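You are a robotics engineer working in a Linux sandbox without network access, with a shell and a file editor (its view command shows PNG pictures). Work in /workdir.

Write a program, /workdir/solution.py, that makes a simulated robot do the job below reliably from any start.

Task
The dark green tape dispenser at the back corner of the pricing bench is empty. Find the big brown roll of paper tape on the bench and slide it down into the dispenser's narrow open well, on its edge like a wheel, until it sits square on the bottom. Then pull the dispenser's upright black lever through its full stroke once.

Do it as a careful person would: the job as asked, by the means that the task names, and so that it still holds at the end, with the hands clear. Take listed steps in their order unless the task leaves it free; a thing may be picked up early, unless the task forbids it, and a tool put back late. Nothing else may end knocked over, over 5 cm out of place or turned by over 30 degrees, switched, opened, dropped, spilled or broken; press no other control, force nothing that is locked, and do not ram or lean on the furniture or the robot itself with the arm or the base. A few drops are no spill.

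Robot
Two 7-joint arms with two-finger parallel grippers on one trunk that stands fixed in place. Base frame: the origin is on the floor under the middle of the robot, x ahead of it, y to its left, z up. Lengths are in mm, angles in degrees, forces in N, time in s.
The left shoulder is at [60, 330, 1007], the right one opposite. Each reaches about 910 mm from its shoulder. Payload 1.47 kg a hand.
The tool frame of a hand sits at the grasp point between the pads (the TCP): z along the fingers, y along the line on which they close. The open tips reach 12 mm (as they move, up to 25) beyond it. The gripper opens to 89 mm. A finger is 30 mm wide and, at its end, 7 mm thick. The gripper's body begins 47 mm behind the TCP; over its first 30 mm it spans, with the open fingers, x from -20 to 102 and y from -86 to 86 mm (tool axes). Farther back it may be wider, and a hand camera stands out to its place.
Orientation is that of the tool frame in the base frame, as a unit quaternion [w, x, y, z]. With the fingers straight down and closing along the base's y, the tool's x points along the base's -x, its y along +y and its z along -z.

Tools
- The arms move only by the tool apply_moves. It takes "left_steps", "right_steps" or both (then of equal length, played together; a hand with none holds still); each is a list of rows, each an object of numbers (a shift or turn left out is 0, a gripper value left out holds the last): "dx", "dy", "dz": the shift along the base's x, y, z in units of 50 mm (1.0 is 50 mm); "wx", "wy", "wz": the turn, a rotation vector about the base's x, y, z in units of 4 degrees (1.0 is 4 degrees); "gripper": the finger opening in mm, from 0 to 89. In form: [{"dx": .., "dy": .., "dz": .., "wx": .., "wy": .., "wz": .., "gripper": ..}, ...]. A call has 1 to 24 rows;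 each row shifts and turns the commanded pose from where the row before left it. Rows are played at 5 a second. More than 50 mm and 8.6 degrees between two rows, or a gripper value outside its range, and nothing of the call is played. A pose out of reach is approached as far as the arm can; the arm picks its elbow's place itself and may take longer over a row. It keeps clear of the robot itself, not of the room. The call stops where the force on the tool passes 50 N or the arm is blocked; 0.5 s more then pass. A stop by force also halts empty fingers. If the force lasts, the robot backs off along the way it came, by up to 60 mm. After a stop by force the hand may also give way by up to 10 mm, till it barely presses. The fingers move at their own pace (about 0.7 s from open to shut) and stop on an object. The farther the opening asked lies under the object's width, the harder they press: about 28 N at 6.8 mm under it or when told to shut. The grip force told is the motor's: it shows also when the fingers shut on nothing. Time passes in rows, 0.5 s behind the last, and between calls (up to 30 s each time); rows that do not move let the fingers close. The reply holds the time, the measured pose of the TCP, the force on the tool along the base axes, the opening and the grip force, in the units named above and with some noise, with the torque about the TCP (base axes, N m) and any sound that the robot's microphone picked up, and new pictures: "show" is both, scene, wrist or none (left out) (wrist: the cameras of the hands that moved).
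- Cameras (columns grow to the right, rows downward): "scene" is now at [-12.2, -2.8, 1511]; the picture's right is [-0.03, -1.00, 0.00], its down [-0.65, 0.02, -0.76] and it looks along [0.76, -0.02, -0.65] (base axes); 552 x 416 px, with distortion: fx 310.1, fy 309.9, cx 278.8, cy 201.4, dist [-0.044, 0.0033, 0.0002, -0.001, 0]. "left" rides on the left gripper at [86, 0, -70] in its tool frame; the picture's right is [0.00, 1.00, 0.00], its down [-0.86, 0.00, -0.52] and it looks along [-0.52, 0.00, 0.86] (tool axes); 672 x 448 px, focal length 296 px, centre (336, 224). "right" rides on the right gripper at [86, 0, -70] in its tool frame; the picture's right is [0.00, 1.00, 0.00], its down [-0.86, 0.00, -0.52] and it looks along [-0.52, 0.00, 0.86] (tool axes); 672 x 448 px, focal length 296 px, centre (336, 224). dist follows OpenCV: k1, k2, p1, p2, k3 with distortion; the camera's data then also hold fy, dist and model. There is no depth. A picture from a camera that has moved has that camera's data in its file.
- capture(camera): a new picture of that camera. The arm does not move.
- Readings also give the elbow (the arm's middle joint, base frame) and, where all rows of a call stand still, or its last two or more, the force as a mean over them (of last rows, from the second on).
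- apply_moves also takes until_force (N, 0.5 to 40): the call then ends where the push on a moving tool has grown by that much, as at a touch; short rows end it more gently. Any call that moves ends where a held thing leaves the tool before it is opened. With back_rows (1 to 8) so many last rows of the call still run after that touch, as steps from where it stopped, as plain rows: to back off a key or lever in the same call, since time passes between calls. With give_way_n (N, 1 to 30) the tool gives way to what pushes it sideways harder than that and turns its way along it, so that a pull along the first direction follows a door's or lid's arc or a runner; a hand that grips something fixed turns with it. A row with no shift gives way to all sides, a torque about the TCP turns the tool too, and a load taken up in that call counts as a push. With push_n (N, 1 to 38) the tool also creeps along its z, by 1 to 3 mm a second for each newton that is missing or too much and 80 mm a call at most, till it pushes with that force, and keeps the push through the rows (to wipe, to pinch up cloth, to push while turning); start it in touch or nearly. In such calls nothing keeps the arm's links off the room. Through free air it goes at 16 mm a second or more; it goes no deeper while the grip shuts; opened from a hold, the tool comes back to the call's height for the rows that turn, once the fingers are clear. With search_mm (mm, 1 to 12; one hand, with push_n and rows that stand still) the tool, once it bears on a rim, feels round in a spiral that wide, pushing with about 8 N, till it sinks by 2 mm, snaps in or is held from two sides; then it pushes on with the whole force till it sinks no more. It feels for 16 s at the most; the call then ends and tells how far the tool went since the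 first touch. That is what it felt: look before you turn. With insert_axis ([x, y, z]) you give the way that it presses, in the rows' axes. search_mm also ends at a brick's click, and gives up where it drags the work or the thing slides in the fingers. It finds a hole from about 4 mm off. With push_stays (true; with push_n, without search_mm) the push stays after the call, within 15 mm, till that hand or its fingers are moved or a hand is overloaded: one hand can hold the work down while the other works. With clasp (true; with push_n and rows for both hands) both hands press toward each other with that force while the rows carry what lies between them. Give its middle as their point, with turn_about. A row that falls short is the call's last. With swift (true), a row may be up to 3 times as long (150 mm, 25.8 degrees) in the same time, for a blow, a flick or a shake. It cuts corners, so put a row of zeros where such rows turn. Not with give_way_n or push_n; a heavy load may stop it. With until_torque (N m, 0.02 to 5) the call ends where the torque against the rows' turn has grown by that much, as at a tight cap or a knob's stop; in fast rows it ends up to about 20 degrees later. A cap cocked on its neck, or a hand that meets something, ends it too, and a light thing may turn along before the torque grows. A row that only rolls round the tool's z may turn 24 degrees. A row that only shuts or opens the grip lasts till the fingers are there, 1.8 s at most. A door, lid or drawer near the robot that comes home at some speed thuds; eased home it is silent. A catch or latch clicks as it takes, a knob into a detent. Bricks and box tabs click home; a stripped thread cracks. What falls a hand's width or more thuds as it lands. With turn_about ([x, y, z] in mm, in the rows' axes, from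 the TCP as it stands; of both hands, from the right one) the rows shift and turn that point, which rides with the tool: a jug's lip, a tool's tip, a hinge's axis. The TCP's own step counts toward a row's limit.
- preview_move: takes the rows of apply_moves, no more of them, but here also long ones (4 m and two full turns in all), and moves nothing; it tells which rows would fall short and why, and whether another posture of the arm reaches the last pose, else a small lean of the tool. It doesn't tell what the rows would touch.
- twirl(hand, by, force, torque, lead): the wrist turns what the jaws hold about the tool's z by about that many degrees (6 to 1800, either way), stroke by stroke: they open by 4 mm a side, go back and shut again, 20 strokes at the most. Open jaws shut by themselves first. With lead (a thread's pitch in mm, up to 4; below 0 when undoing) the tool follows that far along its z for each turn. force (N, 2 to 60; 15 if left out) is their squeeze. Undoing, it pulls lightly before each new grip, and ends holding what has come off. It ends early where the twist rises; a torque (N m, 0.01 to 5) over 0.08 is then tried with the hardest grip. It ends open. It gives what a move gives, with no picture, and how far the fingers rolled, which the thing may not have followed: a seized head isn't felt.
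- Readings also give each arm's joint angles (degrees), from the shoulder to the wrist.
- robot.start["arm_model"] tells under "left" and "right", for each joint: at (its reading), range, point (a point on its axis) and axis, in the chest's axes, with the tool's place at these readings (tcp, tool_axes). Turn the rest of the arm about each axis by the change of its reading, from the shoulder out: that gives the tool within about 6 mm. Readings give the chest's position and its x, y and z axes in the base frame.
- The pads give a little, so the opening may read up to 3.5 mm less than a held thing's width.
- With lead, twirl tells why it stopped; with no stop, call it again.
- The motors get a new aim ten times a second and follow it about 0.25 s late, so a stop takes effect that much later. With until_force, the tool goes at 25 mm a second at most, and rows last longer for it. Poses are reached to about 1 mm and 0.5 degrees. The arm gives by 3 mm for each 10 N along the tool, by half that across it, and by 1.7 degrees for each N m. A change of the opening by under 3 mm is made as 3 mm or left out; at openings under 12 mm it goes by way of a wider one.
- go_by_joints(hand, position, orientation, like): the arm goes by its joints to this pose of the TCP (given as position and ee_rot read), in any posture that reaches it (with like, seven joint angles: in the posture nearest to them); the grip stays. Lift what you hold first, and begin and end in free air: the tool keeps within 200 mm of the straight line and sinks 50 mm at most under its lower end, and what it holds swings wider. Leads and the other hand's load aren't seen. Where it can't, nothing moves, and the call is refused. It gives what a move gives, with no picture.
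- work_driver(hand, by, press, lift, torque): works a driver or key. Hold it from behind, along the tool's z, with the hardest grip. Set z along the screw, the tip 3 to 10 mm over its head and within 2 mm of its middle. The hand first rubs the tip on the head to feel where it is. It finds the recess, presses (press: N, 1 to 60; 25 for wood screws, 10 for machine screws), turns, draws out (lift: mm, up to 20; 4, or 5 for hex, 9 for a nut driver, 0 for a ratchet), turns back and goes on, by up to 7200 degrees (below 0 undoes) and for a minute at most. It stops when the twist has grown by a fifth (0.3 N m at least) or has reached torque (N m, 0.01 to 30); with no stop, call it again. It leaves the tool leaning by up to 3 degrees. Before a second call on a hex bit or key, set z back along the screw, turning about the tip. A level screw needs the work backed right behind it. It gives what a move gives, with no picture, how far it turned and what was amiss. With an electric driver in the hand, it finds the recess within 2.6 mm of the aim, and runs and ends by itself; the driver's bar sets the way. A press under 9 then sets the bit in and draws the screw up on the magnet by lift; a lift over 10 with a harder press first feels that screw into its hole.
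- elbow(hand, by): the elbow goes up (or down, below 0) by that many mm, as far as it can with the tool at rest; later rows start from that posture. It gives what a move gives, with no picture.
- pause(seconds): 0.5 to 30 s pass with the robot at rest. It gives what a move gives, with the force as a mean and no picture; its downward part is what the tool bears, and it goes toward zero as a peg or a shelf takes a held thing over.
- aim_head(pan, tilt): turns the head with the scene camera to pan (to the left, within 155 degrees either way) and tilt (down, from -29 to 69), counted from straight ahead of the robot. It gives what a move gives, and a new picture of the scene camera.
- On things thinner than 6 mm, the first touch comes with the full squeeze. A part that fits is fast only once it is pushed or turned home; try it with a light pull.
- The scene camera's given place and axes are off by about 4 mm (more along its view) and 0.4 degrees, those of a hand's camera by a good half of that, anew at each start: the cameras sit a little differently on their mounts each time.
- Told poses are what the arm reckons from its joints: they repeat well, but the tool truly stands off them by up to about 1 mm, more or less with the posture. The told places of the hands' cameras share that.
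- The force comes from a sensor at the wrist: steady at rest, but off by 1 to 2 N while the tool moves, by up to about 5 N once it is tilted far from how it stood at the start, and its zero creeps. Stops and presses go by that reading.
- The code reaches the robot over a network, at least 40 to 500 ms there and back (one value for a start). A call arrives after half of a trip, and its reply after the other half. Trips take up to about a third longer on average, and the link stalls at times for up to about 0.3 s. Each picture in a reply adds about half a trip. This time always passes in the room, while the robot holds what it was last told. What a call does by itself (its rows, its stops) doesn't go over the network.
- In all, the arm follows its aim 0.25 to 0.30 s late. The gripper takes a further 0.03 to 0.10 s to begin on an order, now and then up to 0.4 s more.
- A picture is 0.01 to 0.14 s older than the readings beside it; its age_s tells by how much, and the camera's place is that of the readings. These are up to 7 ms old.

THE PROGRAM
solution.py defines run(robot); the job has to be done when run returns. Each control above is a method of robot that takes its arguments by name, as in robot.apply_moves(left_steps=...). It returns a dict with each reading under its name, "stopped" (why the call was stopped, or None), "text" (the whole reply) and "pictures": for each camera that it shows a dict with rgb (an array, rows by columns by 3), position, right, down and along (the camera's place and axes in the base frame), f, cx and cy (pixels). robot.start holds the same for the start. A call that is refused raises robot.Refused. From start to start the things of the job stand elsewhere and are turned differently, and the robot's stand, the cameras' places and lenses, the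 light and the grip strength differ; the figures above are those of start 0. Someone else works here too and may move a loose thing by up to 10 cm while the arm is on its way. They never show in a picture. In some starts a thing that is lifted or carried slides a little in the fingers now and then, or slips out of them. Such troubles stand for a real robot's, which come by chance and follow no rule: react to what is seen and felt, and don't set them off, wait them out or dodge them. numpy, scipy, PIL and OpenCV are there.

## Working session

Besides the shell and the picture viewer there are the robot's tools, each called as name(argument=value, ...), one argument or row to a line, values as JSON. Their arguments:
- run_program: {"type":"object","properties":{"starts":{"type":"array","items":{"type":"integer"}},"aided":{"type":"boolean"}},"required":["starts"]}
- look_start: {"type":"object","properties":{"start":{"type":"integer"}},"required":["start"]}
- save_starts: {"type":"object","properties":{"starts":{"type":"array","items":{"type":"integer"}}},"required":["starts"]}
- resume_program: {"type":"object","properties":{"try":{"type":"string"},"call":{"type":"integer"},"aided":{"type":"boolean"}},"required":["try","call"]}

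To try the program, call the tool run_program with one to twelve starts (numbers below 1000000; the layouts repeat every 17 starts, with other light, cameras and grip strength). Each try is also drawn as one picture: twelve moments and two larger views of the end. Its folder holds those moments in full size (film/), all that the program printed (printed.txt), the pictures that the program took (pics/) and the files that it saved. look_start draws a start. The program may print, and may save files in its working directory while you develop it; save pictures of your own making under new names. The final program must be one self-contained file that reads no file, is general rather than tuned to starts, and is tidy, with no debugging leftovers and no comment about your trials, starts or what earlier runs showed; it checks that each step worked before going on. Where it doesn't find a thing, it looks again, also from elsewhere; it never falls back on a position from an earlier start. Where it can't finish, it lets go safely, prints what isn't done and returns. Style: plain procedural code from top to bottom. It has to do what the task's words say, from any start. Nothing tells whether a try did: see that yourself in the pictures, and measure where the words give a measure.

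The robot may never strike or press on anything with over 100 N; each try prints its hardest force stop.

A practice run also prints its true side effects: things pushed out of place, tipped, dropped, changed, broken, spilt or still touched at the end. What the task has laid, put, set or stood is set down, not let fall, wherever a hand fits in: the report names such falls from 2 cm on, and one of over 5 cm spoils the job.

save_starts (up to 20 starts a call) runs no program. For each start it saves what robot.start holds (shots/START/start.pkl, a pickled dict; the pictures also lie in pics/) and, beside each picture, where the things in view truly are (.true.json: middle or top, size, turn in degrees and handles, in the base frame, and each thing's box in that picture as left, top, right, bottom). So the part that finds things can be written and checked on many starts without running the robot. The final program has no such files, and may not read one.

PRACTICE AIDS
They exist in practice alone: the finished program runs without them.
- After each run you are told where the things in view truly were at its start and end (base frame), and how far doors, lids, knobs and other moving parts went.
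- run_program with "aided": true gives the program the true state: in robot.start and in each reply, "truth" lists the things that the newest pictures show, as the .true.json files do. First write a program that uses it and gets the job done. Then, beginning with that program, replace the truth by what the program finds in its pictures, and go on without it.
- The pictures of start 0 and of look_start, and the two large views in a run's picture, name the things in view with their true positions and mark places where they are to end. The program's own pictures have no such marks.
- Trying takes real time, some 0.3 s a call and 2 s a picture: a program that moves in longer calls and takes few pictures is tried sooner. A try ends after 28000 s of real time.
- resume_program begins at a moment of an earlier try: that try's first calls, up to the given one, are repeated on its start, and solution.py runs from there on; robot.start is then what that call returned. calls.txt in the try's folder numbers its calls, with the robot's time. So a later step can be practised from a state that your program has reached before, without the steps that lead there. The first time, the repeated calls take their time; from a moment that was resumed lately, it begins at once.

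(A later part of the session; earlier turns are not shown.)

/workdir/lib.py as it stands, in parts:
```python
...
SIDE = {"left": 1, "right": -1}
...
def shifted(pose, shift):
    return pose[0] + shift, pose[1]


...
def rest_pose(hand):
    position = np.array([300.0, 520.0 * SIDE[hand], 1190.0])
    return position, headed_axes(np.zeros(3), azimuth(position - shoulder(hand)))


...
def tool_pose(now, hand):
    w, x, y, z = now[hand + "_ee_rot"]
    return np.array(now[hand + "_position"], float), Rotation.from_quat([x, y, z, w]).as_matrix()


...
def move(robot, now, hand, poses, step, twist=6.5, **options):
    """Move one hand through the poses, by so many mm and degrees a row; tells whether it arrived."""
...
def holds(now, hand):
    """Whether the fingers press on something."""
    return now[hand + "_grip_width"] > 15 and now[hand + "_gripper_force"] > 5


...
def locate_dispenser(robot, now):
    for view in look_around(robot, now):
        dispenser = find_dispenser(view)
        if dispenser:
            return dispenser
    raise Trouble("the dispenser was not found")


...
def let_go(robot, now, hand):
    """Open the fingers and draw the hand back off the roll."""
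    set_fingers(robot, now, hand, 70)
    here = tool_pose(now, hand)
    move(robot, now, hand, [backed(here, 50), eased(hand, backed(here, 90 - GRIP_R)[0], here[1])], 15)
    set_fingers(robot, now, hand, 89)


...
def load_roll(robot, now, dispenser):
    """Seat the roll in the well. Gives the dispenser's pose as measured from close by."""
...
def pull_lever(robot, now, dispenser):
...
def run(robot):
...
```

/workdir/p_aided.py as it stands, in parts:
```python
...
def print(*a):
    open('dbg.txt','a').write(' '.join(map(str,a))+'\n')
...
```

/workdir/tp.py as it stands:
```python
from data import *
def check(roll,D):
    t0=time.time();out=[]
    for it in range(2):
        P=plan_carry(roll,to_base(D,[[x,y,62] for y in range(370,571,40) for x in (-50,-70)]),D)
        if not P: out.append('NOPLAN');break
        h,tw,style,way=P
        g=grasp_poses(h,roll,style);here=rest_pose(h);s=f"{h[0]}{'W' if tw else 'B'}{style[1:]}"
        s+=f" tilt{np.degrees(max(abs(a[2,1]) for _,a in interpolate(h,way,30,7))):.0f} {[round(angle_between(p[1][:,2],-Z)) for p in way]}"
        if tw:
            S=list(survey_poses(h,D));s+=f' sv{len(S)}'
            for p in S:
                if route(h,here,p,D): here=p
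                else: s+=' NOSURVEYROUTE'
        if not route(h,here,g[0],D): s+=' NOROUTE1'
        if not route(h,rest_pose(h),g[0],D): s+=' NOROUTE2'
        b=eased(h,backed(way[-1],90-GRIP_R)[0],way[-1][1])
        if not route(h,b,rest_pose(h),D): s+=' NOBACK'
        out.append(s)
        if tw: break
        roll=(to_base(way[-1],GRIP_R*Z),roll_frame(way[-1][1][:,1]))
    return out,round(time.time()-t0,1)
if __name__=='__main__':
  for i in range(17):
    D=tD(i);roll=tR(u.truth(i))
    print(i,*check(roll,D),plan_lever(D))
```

```bash
cd /workdir && cat p_motion.py p_main.py; echo ------; cat p_dev.py; echo -----; cat p_topple.py; cat d.sh e.sh
```

```text
# ---------------------------------------------------------------- moving and looking
# "now" holds the robot's latest readings, each hand's last aim and the correction of each hand camera's mount.

def tool_pose(now, hand):
    w, x, y, z = now[hand + "_ee_rot"]
    return np.array(now[hand + "_position"], float), Rotation.from_quat([x, y, z, w]).as_matrix()


def rows_to(now, hand, poses, step, twist):
    """Rows through the poses, from the last pose asked for or, after a stop, from the measured one."""
    last = now.get(hand + "_aim") or tool_pose(now, hand)
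    rows = []
    for pose in interpolate(hand, [last, *poses], step, twist, SIDE[hand] * now[hand + "_joint angles"][6]):
        shift = (pose[0] - last[0]) / 50
        spin = Rotation.from_matrix(pose[1] @ last[1].T).as_rotvec(degrees=True) / 4
        rows.append(dict(zip(("dx", "dy", "dz", "wx", "wy", "wz"), map(float, [*shift, *spin]))))
        last = pose
    return rows


def play(robot, now, hand, rows, **options):
    """Play rows for one hand; tells whether they ran without a stop."""
    for first in range(0, len(rows), 24):
        now.update(robot.apply_moves(**{hand + "_steps": rows[first:first + 24]}, **options))
        if now["stopped"]:
            now[hand + "_aim"] = None
            return False
    return True


def move(robot, now, hand, poses, step, twist=6.5, **options):
    """Move one hand through the poses, by so many mm and degrees a row; tells whether it arrived."""
    played = play(robot, now, hand, rows_to(now, hand, poses, step, twist), **options)
    miss = np.linalg.norm(tool_pose(now, hand)[0] - poses[-1][0])
    arrived = played and miss < 5 + np.linalg.norm(now[hand + "_force"])
    now[hand + "_aim"] = poses[-1] if arrived and "out of reach" not in now["text"] else None
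    return arrived


def set_fingers(robot, now, hand, opening):
    play(robot, now, hand, [{"gripper": float(opening)}, {"dx": 0.0}, {"dx": 0.0}])


def holds(now, hand):
    """Whether the fingers press on something."""
    return now[hand + "_grip_width"] > 15 and now[hand + "_gripper_force"] > 5


def grip(robot, now, hand, width, tolerance=4.0):
    """Shut the fingers; tells whether they hold something of that width."""
    set_fingers(robot, now, hand, 0)
    return holds(now, hand) and abs(now[hand + "_grip_width"] - width) < tolerance


def travel(robot, now, hand, goal, dispenser):
    """Bring the empty hand to the goal; tells whether it got there."""
    way = route(hand, tool_pose(now, hand), goal, dispenser)
    return way is not None and move(robot, now, hand, way, 35)


def park(robot, now, dispenser, but=None):
    """Take the empty hands, but for one, out of the way and out of the head camera's view."""
    for hand in [side for side in SIDE if side != but]:
        for _ in range(4):
            if (np.linalg.norm(tool_pose(now, hand)[0] - rest_pose(hand)[0]) < 20
                    or travel(robot, now, hand, rest_pose(hand), dispenser)):
                break
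            here = tool_pose(now, hand)
            move(robot, now, hand, [eased(hand, to_base(here, GRIP_R * Z) + 40 * Z, here[1])], 10, until_force=10)
        else:
            raise Trouble(f"the {hand} hand finds no clear way back")


def look(robot, now, camera):
    """A picture taken at rest."""
    now.update(robot.pause(seconds=0.5))
    view = prepared(robot.capture(camera=camera)["pictures"][camera])
    return remounted(view, now.get(camera + "_mount", np.zeros(6)))


def look_around(robot, now):
    """Pictures of the bench, as many as are asked for: from the head in several aims, then from the parked hands."""
    for pan, tilt in ((8, 50), (-15, 45), (30, 45), (8, 35), (8, 65)):
        now.update(robot.aim_head(pan=pan, tilt=tilt))
        yield look(robot, now, "scene")
    for hand in SIDE:
        for y in (350, 100):
            move(robot, now, hand, [(np.array([500.0, y * SIDE[hand], 1280.0]), headed_axes(-50 * Y, 0))], 35)
            view = look(robot, now, hand)
            move(robot, now, hand, [rest_pose(hand)], 35)
            yield view


# ---------------------------------------------------------------- the job

def locate_dispenser(robot, now):
    for view in look_around(robot, now):
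        dispenser = find_dispenser(view)
        if dispenser:
            return dispenser
    raise Trouble("the dispenser was not found")


def sight_roll(robot, now, dispenser):
    """Where the roll seems to be and where the bench is free, from a new picture each time that it is asked."""
    for _ in range(2):
        for view in look_around(robot, now):
            for roll in roll_candidates(view, dispenser)[:1]:
                yield roll, free_places(view, dispenser, roll)
    raise Trouble("the roll was not found at a place where a hand can take it")


def survey(robot, now, hand, dispenser):
    """Measure the dispenser from close by, together with the mount of the hand's camera."""
    now.pop(hand + "_mount", None)
    for _ in range(2):
        views = [look(robot, now, hand) for pose in survey_poses(hand, dispenser)
                 if travel(robot, now, hand, pose, dispenser)]
        for shift in ([0, 0, 0], [8, 0, 0], [-8, 0, 0], [0, 8, 0], [0, -8, 0]) if views else ():
            matched, pose, mount = fit_edges(views, dispenser_edges, shifted(dispenser, shift),
                                             [15, 15, 1, 0, 0, 3], [1.7, 1.7, 5, 0.25, 0.25, 0.25])
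            if matched > 0.65:
                now[hand + "_mount"] = mount
                return pose
        park(robot, now, dispenser)
        dispenser = locate_dispenser(robot, now)
    raise Trouble("the dispenser's well could not be measured")


def take_roll(robot, now, hand, roll, style, dispenser):
    """Close in on the roll, looking on the way, and grip it. Gives whether it is held and where it was last seen."""
    if not travel(robot, now, hand, grasp_poses(hand, roll, style)[0], dispenser):
        return False, None
    seen = measure_roll(look(robot, now, hand), dispenser, roll)
    if not same_place(seen, roll, 8, 5):
        return False, seen
    high, over, _, _ = grasp_poses(hand, seen, style)
    move(robot, now, hand, [over], 15)
    roll = measure_roll(look(robot, now, hand), dispenser, seen)
    if not same_place(roll, seen, 6, 5):
        move(robot, now, hand, [high], 15)
        return False, roll
    _, over, around, hold = grasp_poses(hand, roll, style)
    if move(robot, now, hand, [over, around], 5, until_force=5):
        set_fingers(robot, now, hand, 62)
        move(robot, now, hand, [hold], 3)
        if grip(robot, now, hand, 2 * ROLL_HALF):
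            return True, roll
        set_fingers(robot, now, hand, 62)
        move(robot, now, hand, [around], 3)
        set_fingers(robot, now, hand, 89)
    move(robot, now, hand, [over, high], 15)
    return False, roll


def lower(robot, now, hand, seat):
    """Bring the held roll straight down through that pose, slowly at the end; tells whether it came to bear."""
    move(robot, now, hand, [shifted(seat, z * Z) for z in (35, *np.arange(12.5, -15, -2.5))], 10, until_force=5)
    return bool(now["stopped"]) and holds(now, hand)


def carry_roll(robot, now, hand, way, to_well):
    """Carry the roll along the way and lower it until it bears, making up for its slide in the fingers.
    Tells whether it then sits as low as it should."""
    slide = np.zeros(3)
    for leg in filter(None, (way[:-4], way[-4:-1])):
        if not move(robot, now, hand, [shifted(pose, -pose[1] @ slide) for pose in leg], 22):
            return False
        slide = measure_slide(look(robot, now, hand), tool_pose(now, hand), slide)
    over, seat = way[-2:]
    drift = np.zeros(3)
    for across in (0, 0, 3, -3, 0) if to_well else (0,):
        shift = drift + seat[1] @ (across * Y - slide)
        move(robot, now, hand, [shifted(over, shift)], 10)
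        if not (holds(now, hand) and lower(robot, now, hand, shifted(seat, shift))):
            return False
        slide = measure_slide(look(robot, now, hand), tool_pose(now, hand), slide)
        if to_base(tool_pose(now, hand), slide)[2] < seat[0][2] + (6 if to_well else 12):
            return True
        sideways = np.array(now[hand + "_force"]) * [1, 1, 0]
        if np.linalg.norm(sideways) > 3:
            drift += 2.5 * unit(sideways)
    return False


def carry_back(robot, now, hand, way):
    """Take the roll back along its way and lower it where it stood."""
    nearest = np.argmin([np.linalg.norm(pose[0] - tool_pose(now, hand)[0]) for pose in way[:-1]])
    if move(robot, now, hand, way[max(nearest, 1):0:-1], 15):
        lower(robot, now, hand, shifted(way[0], -10 * Z))


def let_go(robot, now, hand):
    """Open the fingers and draw the hand back off the roll."""
    set_fingers(robot, now, hand, 70)
    here = tool_pose(now, hand)
    move(robot, now, hand, [backed(here, 50), eased(hand, backed(here, 90 - GRIP_R)[0], here[1])], 15)
    set_fingers(robot, now, hand, 89)


def stand_roll_up(robot, now, roll, plan, dispenser):
    """Take a fallen roll by its wall and stand it on its edge. Gives its pose if it lies elsewhere than planned."""
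    hand, hold, lifted, over, seat = plan
    park(robot, now, dispenser, but=hand)
    if not travel(robot, now, hand, lifted, dispenser):
        return None
    seen = measure_roll(look(robot, now, hand), dispenser, roll)
    if not same_place(seen, roll, 5, 6):
        return seen
    set_fingers(robot, now, hand, 75)
    if (move(robot, now, hand, [backed(hold, 60), hold], 5, until_force=5) and grip(robot, now, hand, 30, 9)
            and move(robot, now, hand, [lifted, over], 15, 5)):
        lower(robot, now, hand, seat)
    elif holds(now, hand):
        lower(robot, now, hand, shifted(tool_pose(now, hand), -150 * Z))
    set_fingers(robot, now, hand, 55)
    away = backed(tool_pose(now, hand), 55)
    move(robot, now, hand, [away, shifted(away, 90 * Z), shifted(lifted, 40 * Z)], 15)
    set_fingers(robot, now, hand, 89)
    return None


def load_roll(robot, now, dispenser):
    """Seat the roll in the well. Gives the dispenser's pose as measured from close by."""
    sightings = sight_roll(robot, now, dispenser)
    roll = places = None
    measured = {}
    tries_to_stand = 0
    for _ in range(40):
        if roll is None:
            park(robot, now, dispenser)
            roll, places = next(sightings)
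        if lies_flat(roll):
            plans = list(islice(plans_to_stand_up(roll, places, dispenser), 1 + tries_to_stand % 4))
            roll = stand_roll_up(robot, now, roll, plans[-1], dispenser) if plans else None
            tries_to_stand += roll is None
            continue
        plan = plan_carry(roll, places, dispenser)
        if not plan:
            roll = None
            continue
        hand, to_well, style, way = plan
        park(robot, now, dispenser, but=hand)
        if to_well and measured.get(hand) is not dispenser:
            dispenser = measured[hand] = measured.get(hand) or survey(robot, now, hand, dispenser)
            plan = plan_for(hand, roll, dispenser, ways_to_well(hand, roll, dispenser), 210)
            if not plan:
                continue
            style, way = plan
        held, roll = take_roll(robot, now, hand, roll, style, dispenser)
        if not held:
            continue
        seated = carry_roll(robot, now, hand, way, to_well)
        if not seated and holds(now, hand):
            carry_back(robot, now, hand, way)
            let_go(robot, now, hand)
            roll, measured = None, {}
            continue
        let_go(robot, now, hand)
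        view = look(robot, now, hand)
        goal = (to_base(way[-1], GRIP_R * Z), roll_frame(way[-1][1][:, 1]))
        roll = measure_roll(view, dispenser, goal)
        if sits_in_well(view, dispenser) or (seated and to_well and same_place(roll, goal, 15, 8)):
            return dispenser
    raise Trouble("the roll could not be seated in the well")


def lever_angle(now, hand, dispenser):
    arm = to_local(dispenser, tool_pose(now, hand)[0]) - PIVOT
    return np.degrees(np.arctan2(arm[1], arm[2])) - LEVER_REST


def stroke_lever(robot, now, hand, style, dispenser):
    """Pull the held lever until it meets its end stop, then ease it home. Gives the farthest angle reached."""
    aim = LEVER_STROKE - 6
    moving = move(robot, now, hand, [lever_pose(dispenser, style, a) for a in np.linspace(0, aim, 21)[1:]], 10)
    angles = [lever_angle(now, hand, dispenser)]
    while moving and aim < LEVER_STROKE + 14 and np.linalg.norm(now[hand + "_force"]) < 43:
        aim += 1
        moving = move(robot, now, hand, [lever_pose(dispenser, style, aim)], 2)
        angles.append(lever_angle(now, hand, dispenser))
        if len(angles) > 2 and angles[-1] > LEVER_STROKE - 3 and angles[-1] - angles[-3] < 0.9:
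            break
    back = [*np.arange(angles[-1] - 1, 6, -3), *np.arange(min(angles[-1], 6), 0, -0.5), 0]
    move(robot, now, hand, [lever_pose(dispenser, style, angle) for angle in back], 10)
    return max(angles)


def pull_lever(robot, now, dispenser):
    hand, style = plan_lever(dispenser)
    park(robot, now, dispenser, but=hand)
    hold = lever_pose(dispenser, style, 0)
    for _ in range(3):
        reached = 0
        if travel(robot, now, hand, backed(hold, 75), dispenser):
            set_fingers(robot, now, hand, 60)
            if move(robot, now, hand, [hold], 10, until_force=6):
                if grip(robot, now, hand, LEVER_WIDTH):
                    reached = stroke_lever(robot, now, hand, style, dispenser)
                set_fingers(robot, now, hand, 60)
            move(robot, now, hand, [backed(hold, 75)], 15)
        park(robot, now, dispenser)
        if reached > LEVER_STROKE - 3:
            return
    raise Trouble("the lever did not go through its full stroke")


def run(robot):
    now = dict(robot.start)
    undone = "loading the roll and pulling the lever"
    try:
        for hand in SIDE:
            move(robot, now, hand, [rest_pose(hand)], 35)
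        dispenser = locate_dispenser(robot, now)
        dispenser = load_roll(robot, now, dispenser)
        undone = "pulling the lever"
        pull_lever(robot, now, dispenser)
        print("Done: the roll sits in the well and the lever went through its stroke once.")
    except (Trouble, robot.Refused) as trouble:
        print(f"Not done: {undone} ({trouble}).")
        for hand in SIDE:
            if holds(now, hand):
                move(robot, now, hand, [shifted(tool_pose(now, hand), -200 * Z)], 10, until_force=5)
            if now[hand + "_gripper_force"] > 5:
                let_go(robot, now, hand)
------


# ======== dev trailer
import pickle, time as _t
np.set_printoptions(precision=1,suppress=True,linewidth=200)
LOG=[];TR={}
def say(*a): open('dbg.txt','a').write(' '.join(map(str,a))+'\n')
def _troll():
    t=TR.get('kraft tape roll'); return t and (np.array(t['centre']),t['yaw'],t['tilt'])
def _tD():
    L=TR.get('tape dispenser lever')
    if not L: return None
    R=turn(Z*azimuth(-np.array(L['axis'])));return (np.array(L['pivot'])-R@PIVOT,R)
def _p(r): return None if r is None else (r[0].round(1),round(azimuth(r[1][:,0])%180,1),'FLAT' if lies_flat(r) else '')
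class Proxy:
    def __init__(s,r): s.r=r;s.start=r.start;s.Refused=r.Refused
    def __getattr__(s,n):
        f=getattr(s.r,n)
        def g(**k):
            r=f(**k)
            for t in r.get('truth') or []: TR[t['name']]=t
            if n=='capture': LOG.append(dict(cam=k['camera'],pic=r['pictures'][k['camera']],truth=r.get('truth'),now=TR.get('now')))
            elif 'time' in r: TR['now']={a:b for a,b in r.items() if a not in('pictures','truth','text')}
            if n=='apply_moves':
                h='left' if 'left_steps' in k else 'right'
                x=[l[:110] for l in r['text'].split('\n') if not l.startswith(('left_','right_','chest','head','time')) and 'joints allow' not in l]
                if x and x!=['heard: thud'] and not (k.get('until_force') and r[h+'_grip_width']<55): say('   !',r['time'],h,r[h+'_position'],r[h+'_force'],r[h+'_grip_width'],x)
            return r
        return g
def _wrap(name,show):
    f=globals()[name]
    def g(*a,**k):
        t0=_t.process_time();r=f(*a,**k);s=show(r,*a)
        if s is not None: say(TR['now']['time'],name,*s,f'cpu{_t.process_time()-t0:.1f}')
        if LOG and name in('measure_roll','measure_slide'): LOG[-1].update(tag=name,args=a[1:],out=r)
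        return r
    globals()[name]=g
def _dD(r): return (_p(r),'err',_tD() and to_local(_tD(),r[0]))
_wrap('locate_dispenser',lambda r,*a:_dD(r))
_wrap('survey',lambda r,rb,now,h,D:(h,*_dD(r),now[h+'_mount']))
_wrap('roll_candidates',lambda r,v,D:(_p(r[0] if r else None),'true',_troll()) if LOG[-1]['cam']=='scene' else None)
_wrap('sits_in_well',lambda r,*a:(r,))
_wrap('measure_roll',lambda r,*a:(_p(r),'true',_troll()))
_wrap('measure_slide',lambda r,v,T,b:(r,'true',_troll() and to_local(T,_troll()[0])-GRIP_R*Z,'mid',to_base(T,r+GRIP_R*Z)))
_wrap('plan_carry',lambda r,*a:(r[0],r[1],r[2][1:]) if r else (None,))
_wrap('plan_lever',lambda r,*a:r)
_wrap('take_roll',lambda r,rb,now,h,*a:(r[0],now[h+'_grip_width'],now[h+'_gripper_force']))
_wrap('carry_roll',lambda r,rb,now,h,*a:(r,now[h+'_grip_width']))
_wrap('travel',lambda r,*a:None if r else ('FAILED',a[2],a[3][0]))
LV=[]
_wrap('lever_angle',lambda r,now,h,D:LV.append(f"{r:.1f}/{np.linalg.norm(now[h+'_force']):.0f}"))
_wrap('stroke_lever',lambda r,*a:LV)
_wrap('stand_roll_up',lambda r,rb,now,roll,P,D:(P[0],'hold',P[1][0],P[1][1][:,2],'seat',to_local(D,P[4][0]),P[4][1][:,2]@D[1]))
_wrap('grip',lambda r,rb,now,h,*a:None if r and a[0]!=30 else (r,now[h+'_grip_width']))
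_wrap('lower',lambda r,rb,now,h,seat:(r,tool_pose(now,h)[0]-seat[0],now[h+'_force'],now[h+'_grip_width'],now[h+'_joint angles']))
_run=run
def run(robot):
    try: _run(Proxy(robot))
    finally: pickle.dump(LOG,open('log.pkl','wb'))
-----
_take=take_roll;DONE=[]
def take_roll(robot,now,hand,roll,style,D):
    held,roll=_take(robot,now,hand,roll,style,D)
    if held and not DONE:
        DONE.append(1)
        a=roll[1][:,0];q=to_local(D,roll[0]);want=D[1]@(np.array([-30,470,62])-q);a=a*np.sign(a@want)
        set_fingers(robot,now,hand,80);T=tool_pose(now,hand)
        k=75+(30 if style[2] else 0)
        move(robot,now,hand,[eased(hand,to_base(T,GRIP_R*Z)+a*k+Z*8,T[1]),eased(hand,to_base(T,GRIP_R*Z)+a*k+Z*100,T[1])],6)
        set_fingers(robot,now,hand,89);say('TOPPLED')
        return False,None
    return held,roll
for r in "$@"; do echo "== $r"; sed 's/array//g; s/np.float64//g; s/ cpu0\.[0-9]//; s/the force on the tool changed by as much as was asked.*/touch/;'"s/, '')/)/" runs/$r/dbg.txt | cut -c1-200; done
for r in runs/$1_*; do sh d.sh $(basename $r) | grep -E '==|!|plan_carry|FAILED|None|carry_roll False' | sed 's/stopped in row//; s/; the commanded.*//; s/plan_carry/P/' | cut -c1-130 | tr '\n' ';'; echo; done
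```

```bash
cd /workdir && ls runs | tail -8 && sh d.sh $(ls runs | grep ^009) | cut -c1-170; ls runs/009_*34*/
```

```text
008_start39
008_start43
008_start5
008_start50
009_start20
009_start24
009_start34
009_start50
== 009_start20
16.5 locate_dispenser (([ 415.7, -138.2,  850. ]), (0.7)) err [-9.3 -0.2  0. ]
20.2 roll_candidates (([338.6, 319. , 912. ]), (170.0)) true (([350., 321., 911.]), -10.0, 7)
20.2 plan_carry left True (0, 0)
41.0 survey left (([ 425. , -137.3,  849.6]), (0.0)) err [ 0.   0.7 -0.4] [ 0.3  1.8 -1.1 -0.1 -0.1 -0.1]
46.8 measure_roll (([348.6, 321.5, 911.6]), (169.8)) true (([350., 321., 911.]), -10.0, 7)
46.8 take_roll False 88.7 0.0
46.8 plan_carry left True (0, 0)
49.9 measure_roll (([348.2, 320.3, 911.6]), (169.7)) true (([350., 321., 911.]), -10.0, 7)
53.7 measure_roll (([348.3, 321.7, 911.6]), (169.8)) true (([350., 321., 911.]), -10.0, 7)
61.8 take_roll True 49.6 27.8
TOPPLED
78.6 roll_candidates (([415.7, 306.3, 875. ]), (0.0), 'FLAT') true (([426., 307., 875.]), 172.0, 90)
78.6 plan_carry left True (0, 0)
85.6 measure_roll (([426.6, 307. , 873.9]), (151.2), 'FLAT') true (([426., 307., 875.]), 172.0, 90)
85.6 stand_roll_up left hold [368.7 306.3 892. ] [ 0.  0. -1.] seat [-63.5 385.4 109.4] [ 0. -1.  0.]
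85.6 plan_carry left True (0, 0)
88.8 measure_roll (([426.2, 307.5, 874.1]), (143.6), 'FLAT') true (([426., 307., 875.]), 172.0, 90)
   ! 98.1 left [379.6, 306.0, 917.0] [0.3, -0.7, 0.8] 75.2 ['stopped in row 3 (left hand): touch
   ! 100.1 left [379.6, 306.4, 921.7] [-0.4, -0.6, 2.0] 55.3 ['stopped in row 3 (left hand): the held thing left the tool; the commanded pose is now the measured one']
105.2 stand_roll_up left hold [379.7 306.9 891.2] [-0.  0. -1.] seat [-63.5 385.4 109.4] [ 0. -1. -0.]
113.3 roll_candidates (([352. , 348.7, 875. ]), (0.0), 'FLAT') true (([361., 354., 875.]), -4.0, 90)
113.3 plan_carry left True (0, 0)
113.3 plan_carry left True (0, 0)
118.6 measure_roll (([361. , 354.5, 874. ]), (123.9), 'FLAT') true (([361., 354., 875.]), -4.0, 90)
118.6 stand_roll_up left hold [328.5 308.  892. ] [ 0.  0. -1.] seat [-63.5 385.4 109.4] [ 0. -1.  0.]
118.6 plan_carry left True (0, 0)
118.6 plan_carry left True (0, 0)
121.8 measure_roll (([361.1, 354.5, 873.7]), (51.2), 'FLAT') true (([361., 354., 875.]), -4.0, 90)
134.0 grip True 27.9
146.3 lower True [1.6 0.3 1.4] [0.1, 0.0, -0.9] 27.6 [58.2, -96.8, -99.6, 151.9, -12.3, 59.0, 1.8]
156.9 stand_roll_up left hold [337.5 313.8 891.1] [ 0. -0. -1.] seat [-63.5 385.4 109.4] [ 0. -1.  0.]
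163.0 roll_candidates (([350.1, 228.8, 912. ]), (90.0)) true (([360., 232., 912.]), -90.0, 115)
163.0 plan_carry left True (0, 0)
168.0 measure_roll (([359.4, 232.9, 911.6]), (89.8)) true (([360., 232., 912.]), -90.0, 115)
168.0 take_roll False 88.3 0.1
168.0 plan_carry left True (0, 0)
171.1 measure_roll (([359.1, 232.9, 911.6]), (89.9)) true (([360., 232., 912.]), -90.0, 115)
174.9 measure_roll (([359.6, 232.9, 911.6]), (89.9)) true (([360., 232., 912.]), -90.0, 115)
183.8 take_roll True 49.6 27.8
189.7 measure_slide [ 1.7 -1.   0.5] true [1.3 0.5 0.2] mid [ 437.5  113.4 1067.7]
195.5 measure_slide [ 1.4 -1.2 -0.4] true [ 0.8 -0.1 -0.1] mid [ 424.  -138.5 1028.3]
203.2 lower True [-0.3 -0.7  0.8] [0.3, -0.7, -1.9] 49.6 [61.3, 24.9, -11.8, 84.4, 5.2, 71.1, 138.9]
204.6 measure_slide [ 1.7 -1.7  0.4] true [ 0.4 -0.7 -0. ] mid [ 424.  -137.7  923.6]
204.6 carry_roll True 49.6
212.1 measure_roll (([ 424.9, -140.4,  923.6]), (179.9)) true (([ 426., -142.,  923.]), 0.0, 113)
212.1 sits_in_well True
212.1 plan_lever right (1, 30)
258.9 stroke_lever 52.4/15 53.5/15 54.4/16 55.5/15 56.3/16 57.4/16 58.4/16 59.3/16 60.0/17 60.0/26
== 009_start24
19.4 locate_dispenser (([ 632.5, -137.7,  850. ]), (179.6)) err [7.5 0.3 0. ]
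23.0 roll_candidates (([591.1, 350.3, 912. ]), (90.0)) true (([583., 348., 912.]), 93.0, 0)
23.0 plan_carry left False (0, 0)
28.6 measure_roll (([584.2, 354. , 912. ]), (93.0)) true (([583., 348., 912.]), 93.0, 0)
32.3 measure_roll (([584.2, 354. , 912. ]), (92.9)) true (([583., 348., 912.]), 93.0, 0)
40.4 take_roll True 50.5 27.7
TOPPLED
57.0 roll_candidates (([547.2, 260.1, 912. ]), (32.0)) true (([577., 279., 875.]), -4.0, 90)
57.0 plan_carry left False (0, 0)
62.9 measure_roll (([570. , 277.7, 873.5]), (146.7), 'FLAT') true (([577., 279., 875.]), -4.0, 90)
62.9 take_roll False 88.8 0.0
62.9 plan_carry right True (20, 0)
73.4 measure_roll (([582.4, 278.5, 873.7]), (159.0), 'FLAT') true (([577., 279., 875.]), -4.0, 90)
73.4 stand_roll_up left hold [523.1 278.  890.6] [-0.  0. -1.] seat [-58.5 384.7 109. ] [ 0.5 -0.9  0. ]
73.4 plan_carry right True (20, 0)
76.4 measure_roll (([582.2, 278.3, 873.9]), (178.8), 'FLAT') true (([577., 279., 875.]), -4.0, 90)
89.1 grip True 28.1
104.1 lower True [-0.   1.2 -0.2] [1.4, -0.2, -0.9] 27.7 [-11.2, 16.1, -6.7, 132.2, 101.2, 85.2, -58.8]
116.8 stand_roll_up left hold [535.4 278.9 890.7] [ 0. -0. -1.] seat [-58.5 384.7 109. ] [ 0.5 -0.9 -0. ]
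124.7 roll_candidates (([585.5, 235.9, 912. ]), (124.0)) true (([581., 235., 912.]), 119.0, 85)
124.7 plan_carry right True (20, 0)
142.6 survey right (([ 625.8, -137.7,  849.7]), (0.3)) err [ 0.8  0.3 -0.3] [-1.   0.6 -4.4 -0.   0.2  0.1]
149.0 measure_roll (([582.1, 234.6, 911.7]), (119.5)) true (([581., 235., 912.]), 119.0, 85)
152.6 measure_roll (([581.5, 234.5, 911.7]), (119.6)) true (([581., 235., 912.]), 119.0, 85)
160.4 take_roll True 49.5 27.7
165.4 measure_slide [ 2.5 -0.1  4.3] true [ 2.1 -0.4  3.5] mid [ 636.4  114.8 1068.7]
170.8 measure_slide [-10.3   0.2  17.5] true [-10.2  -0.5  17.6] mid [ 623.6 -153.1 1016. ]
178.8 lower True [-2.5 -2.7 -0.8] [0.3, -0.1, -2.2] 50.2 [-11.4, 30.5, 42.3, 80.6, -20.4, 76.5, -58.7]
180.1 measure_slide [-9.9  0.1 17. ] true [-10.4  -0.4  16.5] mid [ 623.4 -139.5  923.4]
180.1 carry_roll True 50.2
187.4 measure_roll (([ 623.4, -140.2,  923.7]), (0.2)) true (([ 623., -140.,  924.]), -180.0, 111)
187.4 sits_in_well True
187.4 plan_lever right (-1, 30)
224.9 stroke_lever 51.7/10 53.0/9 53.9/10 55.0/12 55.7/11 57.0/12 58.1/11 59.0/10 60.0/11 60.3/15 60.3/21
== 009_start34
19.8 locate_dispenser (([ 583.8, -284. ,  850. ]), (179.4)) err [8.8 4.  0. ]
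23.6 roll_candidates (([509.6, 265.2, 912. ]), (11.0)) true (([498., 255., 912.]), 10.0, 0)
23.6 plan_carry right True (20, 0)
41.4 survey right (([ 575.6, -288.8,  849.6]), (0.2)) err [ 0.6 -0.8 -0.4] [-0.1  0.9 -5.7  0.   0.1  0. ]
47.4 measure_roll (([498.9, 253.3, 911.6]), (10.4)) true (([498., 255., 912.]), 10.0, 0)
47.4 take_roll False 88.7 0.1
47.4 plan_carry right True (20, 0)
50.6 measure_roll (([498.4, 254.7, 911.6]), (10.3)) true (([498., 255., 912.]), 10.0, 0)
54.4 measure_roll (([498.7, 253.8, 911.6]), (10.4)) true (([498., 255., 912.]), 10.0, 0)
62.6 take_roll True 49.6 27.4
   ! 70.1 right [579.0, 236.4, 1019.2] [-0.6, 0.2, 0.0] 80.3 ['heard: click']
TOPPLED
83.5 roll_candidates (([566.7, 294.3, 912. ]), (20.0)) true (([567., 293., 897.]), 25.0, 68)
83.5 plan_carry left False (0, 0)
89.2 measure_roll (([560.5, 293.2, 874.6]), (0.0), 'FLAT') true (([567., 293., 897.]), 25.0, 68)
89.2 take_roll False 88.7 0.0
89.2 plan_carry right True (0, 0)
99.2 measure_roll (([567.6, 292.5, 874.6]), (0.0), 'FLAT') true (([567., 293., 897.]), 25.0, 68)
99.2 stand_roll_up left hold [513.5 293.  891.6] [ 0.  0. -1.] seat [-45.4 390.1 109.4] [ 0.5 -0.9  0. ]
99.2 plan_carry right True (0, 0)
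102.4 measure_roll (([572. , 295.7, 886.1]), (17.3), 'FLAT') true (([567., 293., 897.]), 25.0, 68)
102.4 stand_roll_up left hold [520.6 292.3 891.6] [ 0.  0. -1.] seat [-45.4 390.1 109.4] [ 0.5 -0.9  0. ]
102.4 plan_carry right True (0, 0)
107.3 measure_roll (([573.9, 289.9, 891. ]), (24.9), 'FLAT') true (([567., 293., 897.]), 25.0, 68)
107.3 stand_roll_up left hold [543.  334.5 898.4] [ 0.3  0.1 -0.9] seat [-45.4 390.1 109.4] [ 0.5 -0.9  0. ]
107.3 plan_carry right True (0, 0)
111.3 measure_roll (([573.7, 292.2, 892.8]), (24.1), 'FLAT') true (([567., 293., 897.]), 25.0, 68)
123.2 grip True 27.5
138.7 lower True [1.8 2.2 0.8] [-1.7, -1.5, 2.5] 27.5 [-0.7, 7.1, 5.9, 144.0, 121.4, 73.2, -66.0]
151.4 stand_roll_up left hold [528.4 310.  896. ] [ 0.3  0.2 -0.9] seat [-45.4 390.1 109.4] [ 0.5 -0.9  0. ]
161.4 roll_candidates (([555.2, 100.6, 912. ]), (123.0)) true (([546.,  91., 912.]), -60.0, 111)
161.4 plan_carry right True (0, 0)
168.4 measure_roll (([545.5,  90.4, 911.6]), (119.9)) true (([546.,  91., 912.]), -60.0, 111)
168.4 take_roll False 88.7 0.0
168.4 plan_carry right True (0, 0)
171.6 measure_roll (([545.9,  90.7, 911.6]), (119.9)) true (([546.,  91., 912.]), -60.0, 111)
175.3 measure_roll (([545.7,  90.3, 911.6]), (119.9)) true (([546.,  91., 912.]), -60.0, 111)
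183.8 take_roll True 49.6 28.4
189.0 measure_slide [-0.9  0.2  8.4] true [-0.3 -0.2  8.8] mid [ 589.4  -40.7 1060.4]
194.5 measure_slide [-0.7 -0.2  8.3] true [ 0.  -0.2  9.2] mid [ 576.  -289.8 1027.9]
202.2 lower True [ 0.4 -1.3  0.7] [-0.3, 0.0, -2.0] 49.9 [-58.6, 23.6, 73.2, 103.7, -23.6, 70.7, -69.1]
203.5 measure_slide [-0.   0.1  8.3] true [-0.1 -0.2  8.6] mid [ 576.3 -288.9  924.3]
203.5 carry_roll True 49.9
210.9 measure_roll (([ 576.3, -293.2,  923.6]), (0.3)) true (([ 576., -293.,  923.]), 0.0, 112)
210.9 sits_in_well True
210.9 plan_lever right (-1, 30)
248.8 stroke_lever 51.9/8 52.8/9 54.0/9 54.9/10 56.0/9 56.6/10 57.9/9 58.8/9 59.6/9 60.2/12 60.3/16
== 009_start50
18.8 locate_dispenser (([ 488. , -193.1,  850. ]), (135.0)) err [ 6.6 -4.   0. ]
21.9 roll_candidates (([771.4, 178.2, 912. ]), (176.0)) true (([770., 183., 912.]), -9.0, 0)
21.9 plan_carry left False (-20, 11) cpu2.2
30.8 measure_roll (([770. , 185.2, 912. ]), (171.4)) true (([770., 183., 912.]), -9.0, 0)
35.0 measure_roll (([769.6, 185. , 912. ]), (171.3)) true (([770., 183., 912.]), -9.0, 0)
43.7 take_roll True 50.0 27.8
TOPPLED
61.4 roll_candidates (([815.2, 157.3, 912. ]), (46.0)) true (([851., 167., 890.]), 43.0, 81)
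61.4 plan_carry left False (30, 0)
68.3 measure_roll (([852.4, 166.2, 883.1]), (33.5), 'FLAT') true (([851., 167., 890.]), 43.0, 81)
68.3 take_roll False 88.4 0.0
68.3 plan_carry left False (10, 0)
74.5 measure_roll (([851.8, 168.6, 883.9]), (43.1), 'FLAT') true (([851., 167., 890.]), 43.0, 81)
74.5 stand_roll_up left hold [817.6 198.4 898.9] [ 0.4  0.4 -0.8] seat [-50. 353. 109.] [0.5 0.9 0. ]
74.5 plan_carry left False (10, 0)
78.1 measure_roll (([851.7, 168.8, 888.1]), (44.8), 'FLAT') true (([851., 167., 890.]), 43.0, 81)
89.0 grip True 31.7
102.5 lower True [-1.6  1.1 -1.5] [-0.4, 0.1, -0.2] 31.7 [88.5, 64.9, -75.2, 105.5, -96.8, 20.3, 76.0]
113.5 stand_roll_up left hold [815.5 199.  899.9] [ 0.5  0.5 -0.7] seat [-50. 353. 109.] [ 0.5  0.9 -0. ]
120.6 roll_candidates (([723. ,  92.5, 912. ]), (38.0)) true (([716.,  98., 912.]), 44.0, 143)
120.6 plan_carry left False (10, 0)
127.2 measure_roll (([718. ,  99.5, 912. ]), (44.3)) true (([716.,  98., 912.]), 44.0, 143)
127.2 take_roll False 88.7 0.1
127.2 plan_carry left False (10, 0)
130.6 measure_roll (([718. ,  99.2, 912. ]), (44.3)) true (([716.,  98., 912.]), 44.0, 143)
133.8 measure_roll (([717.5,  99.7, 912. ]), (44.3)) true (([716.,  98., 912.]), 44.0, 143)
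141.2 take_roll True 49.7 27.7
145.8 measure_slide [ 0.2 -0.6 -0.3] true [-1.6  1.8  1. ] mid [ 714.2  105.5 1003.7]
152.3 lower True [-0.6  1.   1.4] [-0.3, 0.1, -2.2] 49.7 [167.8, -51.8, -119.3, 65.9, -51.1, 77.3, 47.4]
153.4 measure_slide [ 0.5 -0.5 -0.3] true [-1.1  2.2  1. ] mid [714.1 104.8 913.6]
153.4 carry_roll True 49.7
159.9 measure_roll (([714.5, 104. , 912. ]), (94.9)) true (([713., 102., 911.]), 95.0, 143)
159.9 sits_in_well False
159.9 plan_carry right True (30, 0)
178.6 survey right (([ 486.9, -185.4,  850.4]), (135.0)) err [0.4 0.7 0.4] [-3.  -1.6  3.1  0.1 -0.3 -0.1]
186.4 measure_roll (([712.9, 101.6, 912.4]), (94.8)) true (([713., 102., 911.]), 95.0, 143)
189.6 measure_roll (([712.7, 101.5, 912.4]), (94.9)) true (([713., 102., 911.]), 95.0, 143)
197.1 take_roll True 49.7 28.3
201.5 measure_slide [ 0.1  0.4 -1.7] true [-0.6 -0.3 -0.1] mid [ 674.6  -20.4 1068.7]
206.4 measure_slide [ 0.1  0.3 -1.7] true [-1.1 -0.4 -0.2] mid [ 488.4 -186.6 1026.5]
213.5 lower True [ 1.4 -1.4  0.2] [-0.1, 0.0, -1.8] 49.7 [12.3, -3.4, 6.1, 120.8, 0.5, 62.5, -27.0]
214.7 measure_slide [-2.1 -0.2 -0.6] true [-0.4  0.  -1.1] mid [ 486.7 -188.   923.5]
214.7 carry_roll True 49.7
221.1 measure_roll (([ 488. , -185.5,  924.4]), (135.0)) true (([ 487., -186.,  924.]), 135.0, 173)
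221.1 sits_in_well True
221.1 plan_lever left (-1, 30)
259.7 stroke_lever 52.3/8 53.0/8 54.2/8 55.1/7 56.1/7 57.3/8 58.0/9 59.0/8 60.0/8 60.0/14 60.0/16
calls.txt
dbg.txt
film
film.png
log.pkl
pics
printed.txt
solution.py
```

```bash
cd /workdir && ls runs; for r in runs/006_start9 runs/007_start9 runs/008_start33; do echo == $r; cat $r/printed.txt; done; sh e.sh 007 | cut -c1-600
```

```text
002_start1
003_start1
004_start1
005_start0
005_start11
005_start14
005_start15
005_start16
005_start2
005_start3
005_start4
005_start7
005_start9
006_start0
006_start1
006_start16
006_start9
007_start19
007_start22
007_start23
007_start25
007_start27
007_start28
007_start29
007_start30
007_start9
008_start17
008_start20
008_start21
008_start24
008_start26
008_start31
008_start32
008_start33
008_start39
008_start43
008_start5
008_start50
009_start20
009_start24
009_start34
009_start50
== runs/006_start9
Not done: loading the roll and pulling the lever (the roll stands where no hand can take it).
== runs/007_start9
Done: the roll sits in the well and the lever went through its stroke once.
== runs/008_start33
Not done: loading the roll and pulling the lever (the roll was not found at a place where a hand can take it).
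== 007_start19;17.8 P left False (50, 0);59.3 P right True (30, 0);
== 007_start22;21.2 P left True (0, 0);45.1 P left True (0, 0);   ! 59.9 left [541.6, 420.1, 1043.5] [0.1, 0.2, 0.0] 0.0 [' 5 (left hand): the held thing left the tool;59.9 carry_roll False 0.0;66.8 P left True (0, 0);
== 007_start23;23.2 P left True (0, 0);
== 007_start25;23.0 P left True (0, 0);49.2 P left True (0, 0);
== 007_start27;20.9 P left False (0, 0);26.3 P left False (0, 0);60.4 P right True (0, 0);
== 007_start28;21.4 P left False (-10, 0);63.5 P right True (-30, 0);
== 007_start29;20.8 P left True (0, 0);
== 007_start30;20.3 P left True (0, 0);
== 007_start9;19.5 P left False (0, 0);   ! 42.8 left [521.6, 83.4, 1040.8] [0.2, 0.3, 0.1] 0.0 [' 17 (left hand): the held thing left the tool;42.8 carry_roll False 0.0;50.1 P right True (0, 0);
```

```bash
cd /workdir && cat tp2.py | head -50; nproc
```

```text
from tp import *
from collections import Counter
from multiprocessing import Pool
def job(k):
    rng=np.random.default_rng(k);i=k%17
    D=tD(i);roll=tR(u.truth(i))
    while True:
        a=rng.uniform(0,360);p=roll[0]+turn(Z*a)@X*rng.uniform(0,100)
        if to_local(D,p)[0]>-100: break
    R=roll[1]@turn(Z*rng.uniform(-25,25))
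    return i,to_local(D,p).round(),round(azimuth(R[:,0])),*check((p,R),D)
with Pool(8) as P: res=P.map(job,range(340))
C=Counter()
for r in res:
    s=' '.join(r[3])
    if 'NO' in s: print(r)
    C[s[:2]]+=1
print(C,max(r[4] for r in res))
2
```

```bash
cd /workdir && python - <<'E'
s=open('p_main.py').read()
i=s.index('def run(robot):')
s=s[:i]+'''def run(robot):
    now = dict(robot.start)
    loaded = False
    try:
        for hand in SIDE:
            move(robot, now, hand, [rest_pose(hand)], 35)
        dispenser = locate_dispenser(robot, now)
        dispenser = load_roll(robot, now, dispenser)
        loaded = True
        pull_lever(robot, now, dispenser)
        print("Done: the roll sits in the well and the lever went through its stroke once.")
    except (Trouble, robot.Refused) as trouble:
        undone = "pulling the lever" if loaded else "loading the roll and pulling the lever"
        print(f"Not done: {undone} ({trouble}).")
        for hand in SIDE:
            if holds(now, hand):
                if not loaded:
                    move(robot, now, hand, [shifted(tool_pose(now, hand), -250 * Z)], 10, until_force=5)
                let_go(robot, now, hand)
'''
open('p_main.py','w').write(s)
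E
sh build.sh p_dev.py; awk 'length>120{print FILENAME": "FNR": "length}' p_head.py p_vision.py p_reach.py p_plan.py p_motion.py p_main.py; python -m pyflakes lib.py 2>&1 | head
```

```text
p_vision.py: 244: 121
p_plan.py: 160: 121
python3.13: No module named pyflakes
```

run_program(
  starts=[33,67,84],
  aided=true,
)

```text
start 33: the program ran to its end; ended at 185 s after 91 calls; force stops 0; side effects: none; picture: runs/010_start33/film.png
truly, at the start (base frame, mm): kraft tape roll middle [770.0, 183.0, 912.0], turned -9.0 degrees; tape dispenser lever middle [492.0, -86.0, 1040.0], turned to -0.0 degrees (shut 0.0, open 60.0); tub sealer press lever middle [747.0, -285.0, 1068.0], turned to -0.0 degrees (shut 0.0, open 35.0); tub sealer power switch middle [641.0, -231.0, 871.0], turned to -25.0 degrees (shut -25.0, open 25.0)
truly, at the end (base frame, mm): kraft tape roll middle [487.0, -188.0, 924.0], turned -45.0 degrees; tape dispenser lever middle [492.0, -86.0, 1040.0], turned to -0.0 degrees (shut 0.0, open 60.0)
truly, parts that move: tape dispenser lever turns from 0 (shut) to 60 (open) degrees: -0 at the start, -0 to 60 on the way, -0 at the end; tub sealer press lever turns from 0 (shut) to 35 (open) degrees: -0 at the start, -0 to -0 on the way, -0 at the end; tub sealer power switch turns from -25 (shut) to 25 (open) degrees: -25 at the start, -25 to -25 on the way, -25 at the end; thermometer read key slides from 0 (shut) to 3 (open) mm: -0 at the start, -0 to -0 on the way, -0 at the end; pricing bench fourth bay top drawer slides from 0 (shut) to 336 (open) mm: 0 at the start, 0 to 0 on the way, 0 at the end; tub sealer carriage slides from 0 (shut) to 120 (open) mm: 0 at the start, 0 to 0 on the way, 0 at the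 end
Done: the roll sits in the well and the lever went through its stroke once.

start 67: the program ran to its end; ended at 169 s after 88 calls; force stops 0; side effects: none; picture: runs/010_start67/film.png
truly, at the start (base frame, mm): kraft tape roll middle [770.0, 183.0, 912.0], turned -9.0 degrees; tape dispenser roll well top [486.0, -186.0, 862.0], turned 135.0 degrees; tape dispenser lever middle [492.0, -86.0, 1040.0], turned to -0.0 degrees (shut 0.0, open 60.0)
truly, at the end (base frame, mm): kraft tape roll middle [485.0, -187.0, 924.0], turned -45.0 degrees; tape dispenser lever middle [492.0, -86.0, 1040.0], turned to -0.0 degrees (shut 0.0, open 60.0)
truly, parts that move: tape dispenser lever turns from 0 (shut) to 60 (open) degrees: -0 at the start, -0 to 60 on the way, -0 at the end; thermometer read key slides from 0 (shut) to 3 (open) mm: -0 at the start, -0 to -0 on the way, -0 at the end; pricing bench fourth bay top drawer slides from 0 (shut) to 336 (open) mm: 0 at the start, 0 to 0 on the way, 0 at the end; tub sealer power switch turns from -25 (shut) to 25 (open) degrees: -25 at the start, -25 to -25 on the way, -25 at the end; tub sealer press lever turns from 0 (shut) to 35 (open) degrees: -0 at the start, -0 to -0 on the way, -0 at the end; tub sealer carriage slides from 0 (shut) to 120 (open) mm: 0 at the start, 0 to 0 on the way, 0 at the end
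Done: the roll sits in the well and the lever went through its stroke once.

start 84: the program ran to its end; ended at 264 s after 149 calls; force stops 0; side effects: none; picture: runs/010_start84/film.png
truly, at the start (base frame, mm): kraft tape roll middle [770.0, 183.0, 912.0], turned -9.0 degrees; tape dispenser roll well top [486.0, -186.0, 862.0], turned 135.0 degrees; tape dispenser lever middle [492.0, -86.0, 1040.0], turned to -0.0 degrees (shut 0.0, open 60.0); tub sealer press lever middle [747.0, -285.0, 1068.0], turned to -0.0 degrees (shut 0.0, open 35.0)
truly, at the end (base frame, mm): kraft tape roll middle [489.0, -183.0, 923.0], turned -45.0 degrees; tape dispenser lever middle [492.0, -86.0, 1040.0], turned to -0.0 degrees (shut 0.0, open 60.0)
truly, parts that move: tape dispenser lever turns from 0 (shut) to 60 (open) degrees: -0 at the start, -0 to 60 on the way, -0 at the end; tub sealer press lever turns from 0 (shut) to 35 (open) degrees: -0 at the start, -0 to -0 on the way, -0 at the end; thermometer read key slides from 0 (shut) to 3 (open) mm: -0 at the start, -0 to -0 on the way, -0 at the end; pricing bench fourth bay top drawer slides from 0 (shut) to 336 (open) mm: 0 at the start, 0 to 0 on the way, 0 at the end; tub sealer power switch turns from -25 (shut) to 25 (open) degrees: -25 at the start, -25 to -25 on the way, -25 at the end; tub sealer carriage slides from 0 (shut) to 120 (open) mm: 0 at the start, 0 to 0 on the way, 0 at the end
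Done: the roll sits in the well and the lever went through its stroke once.
```

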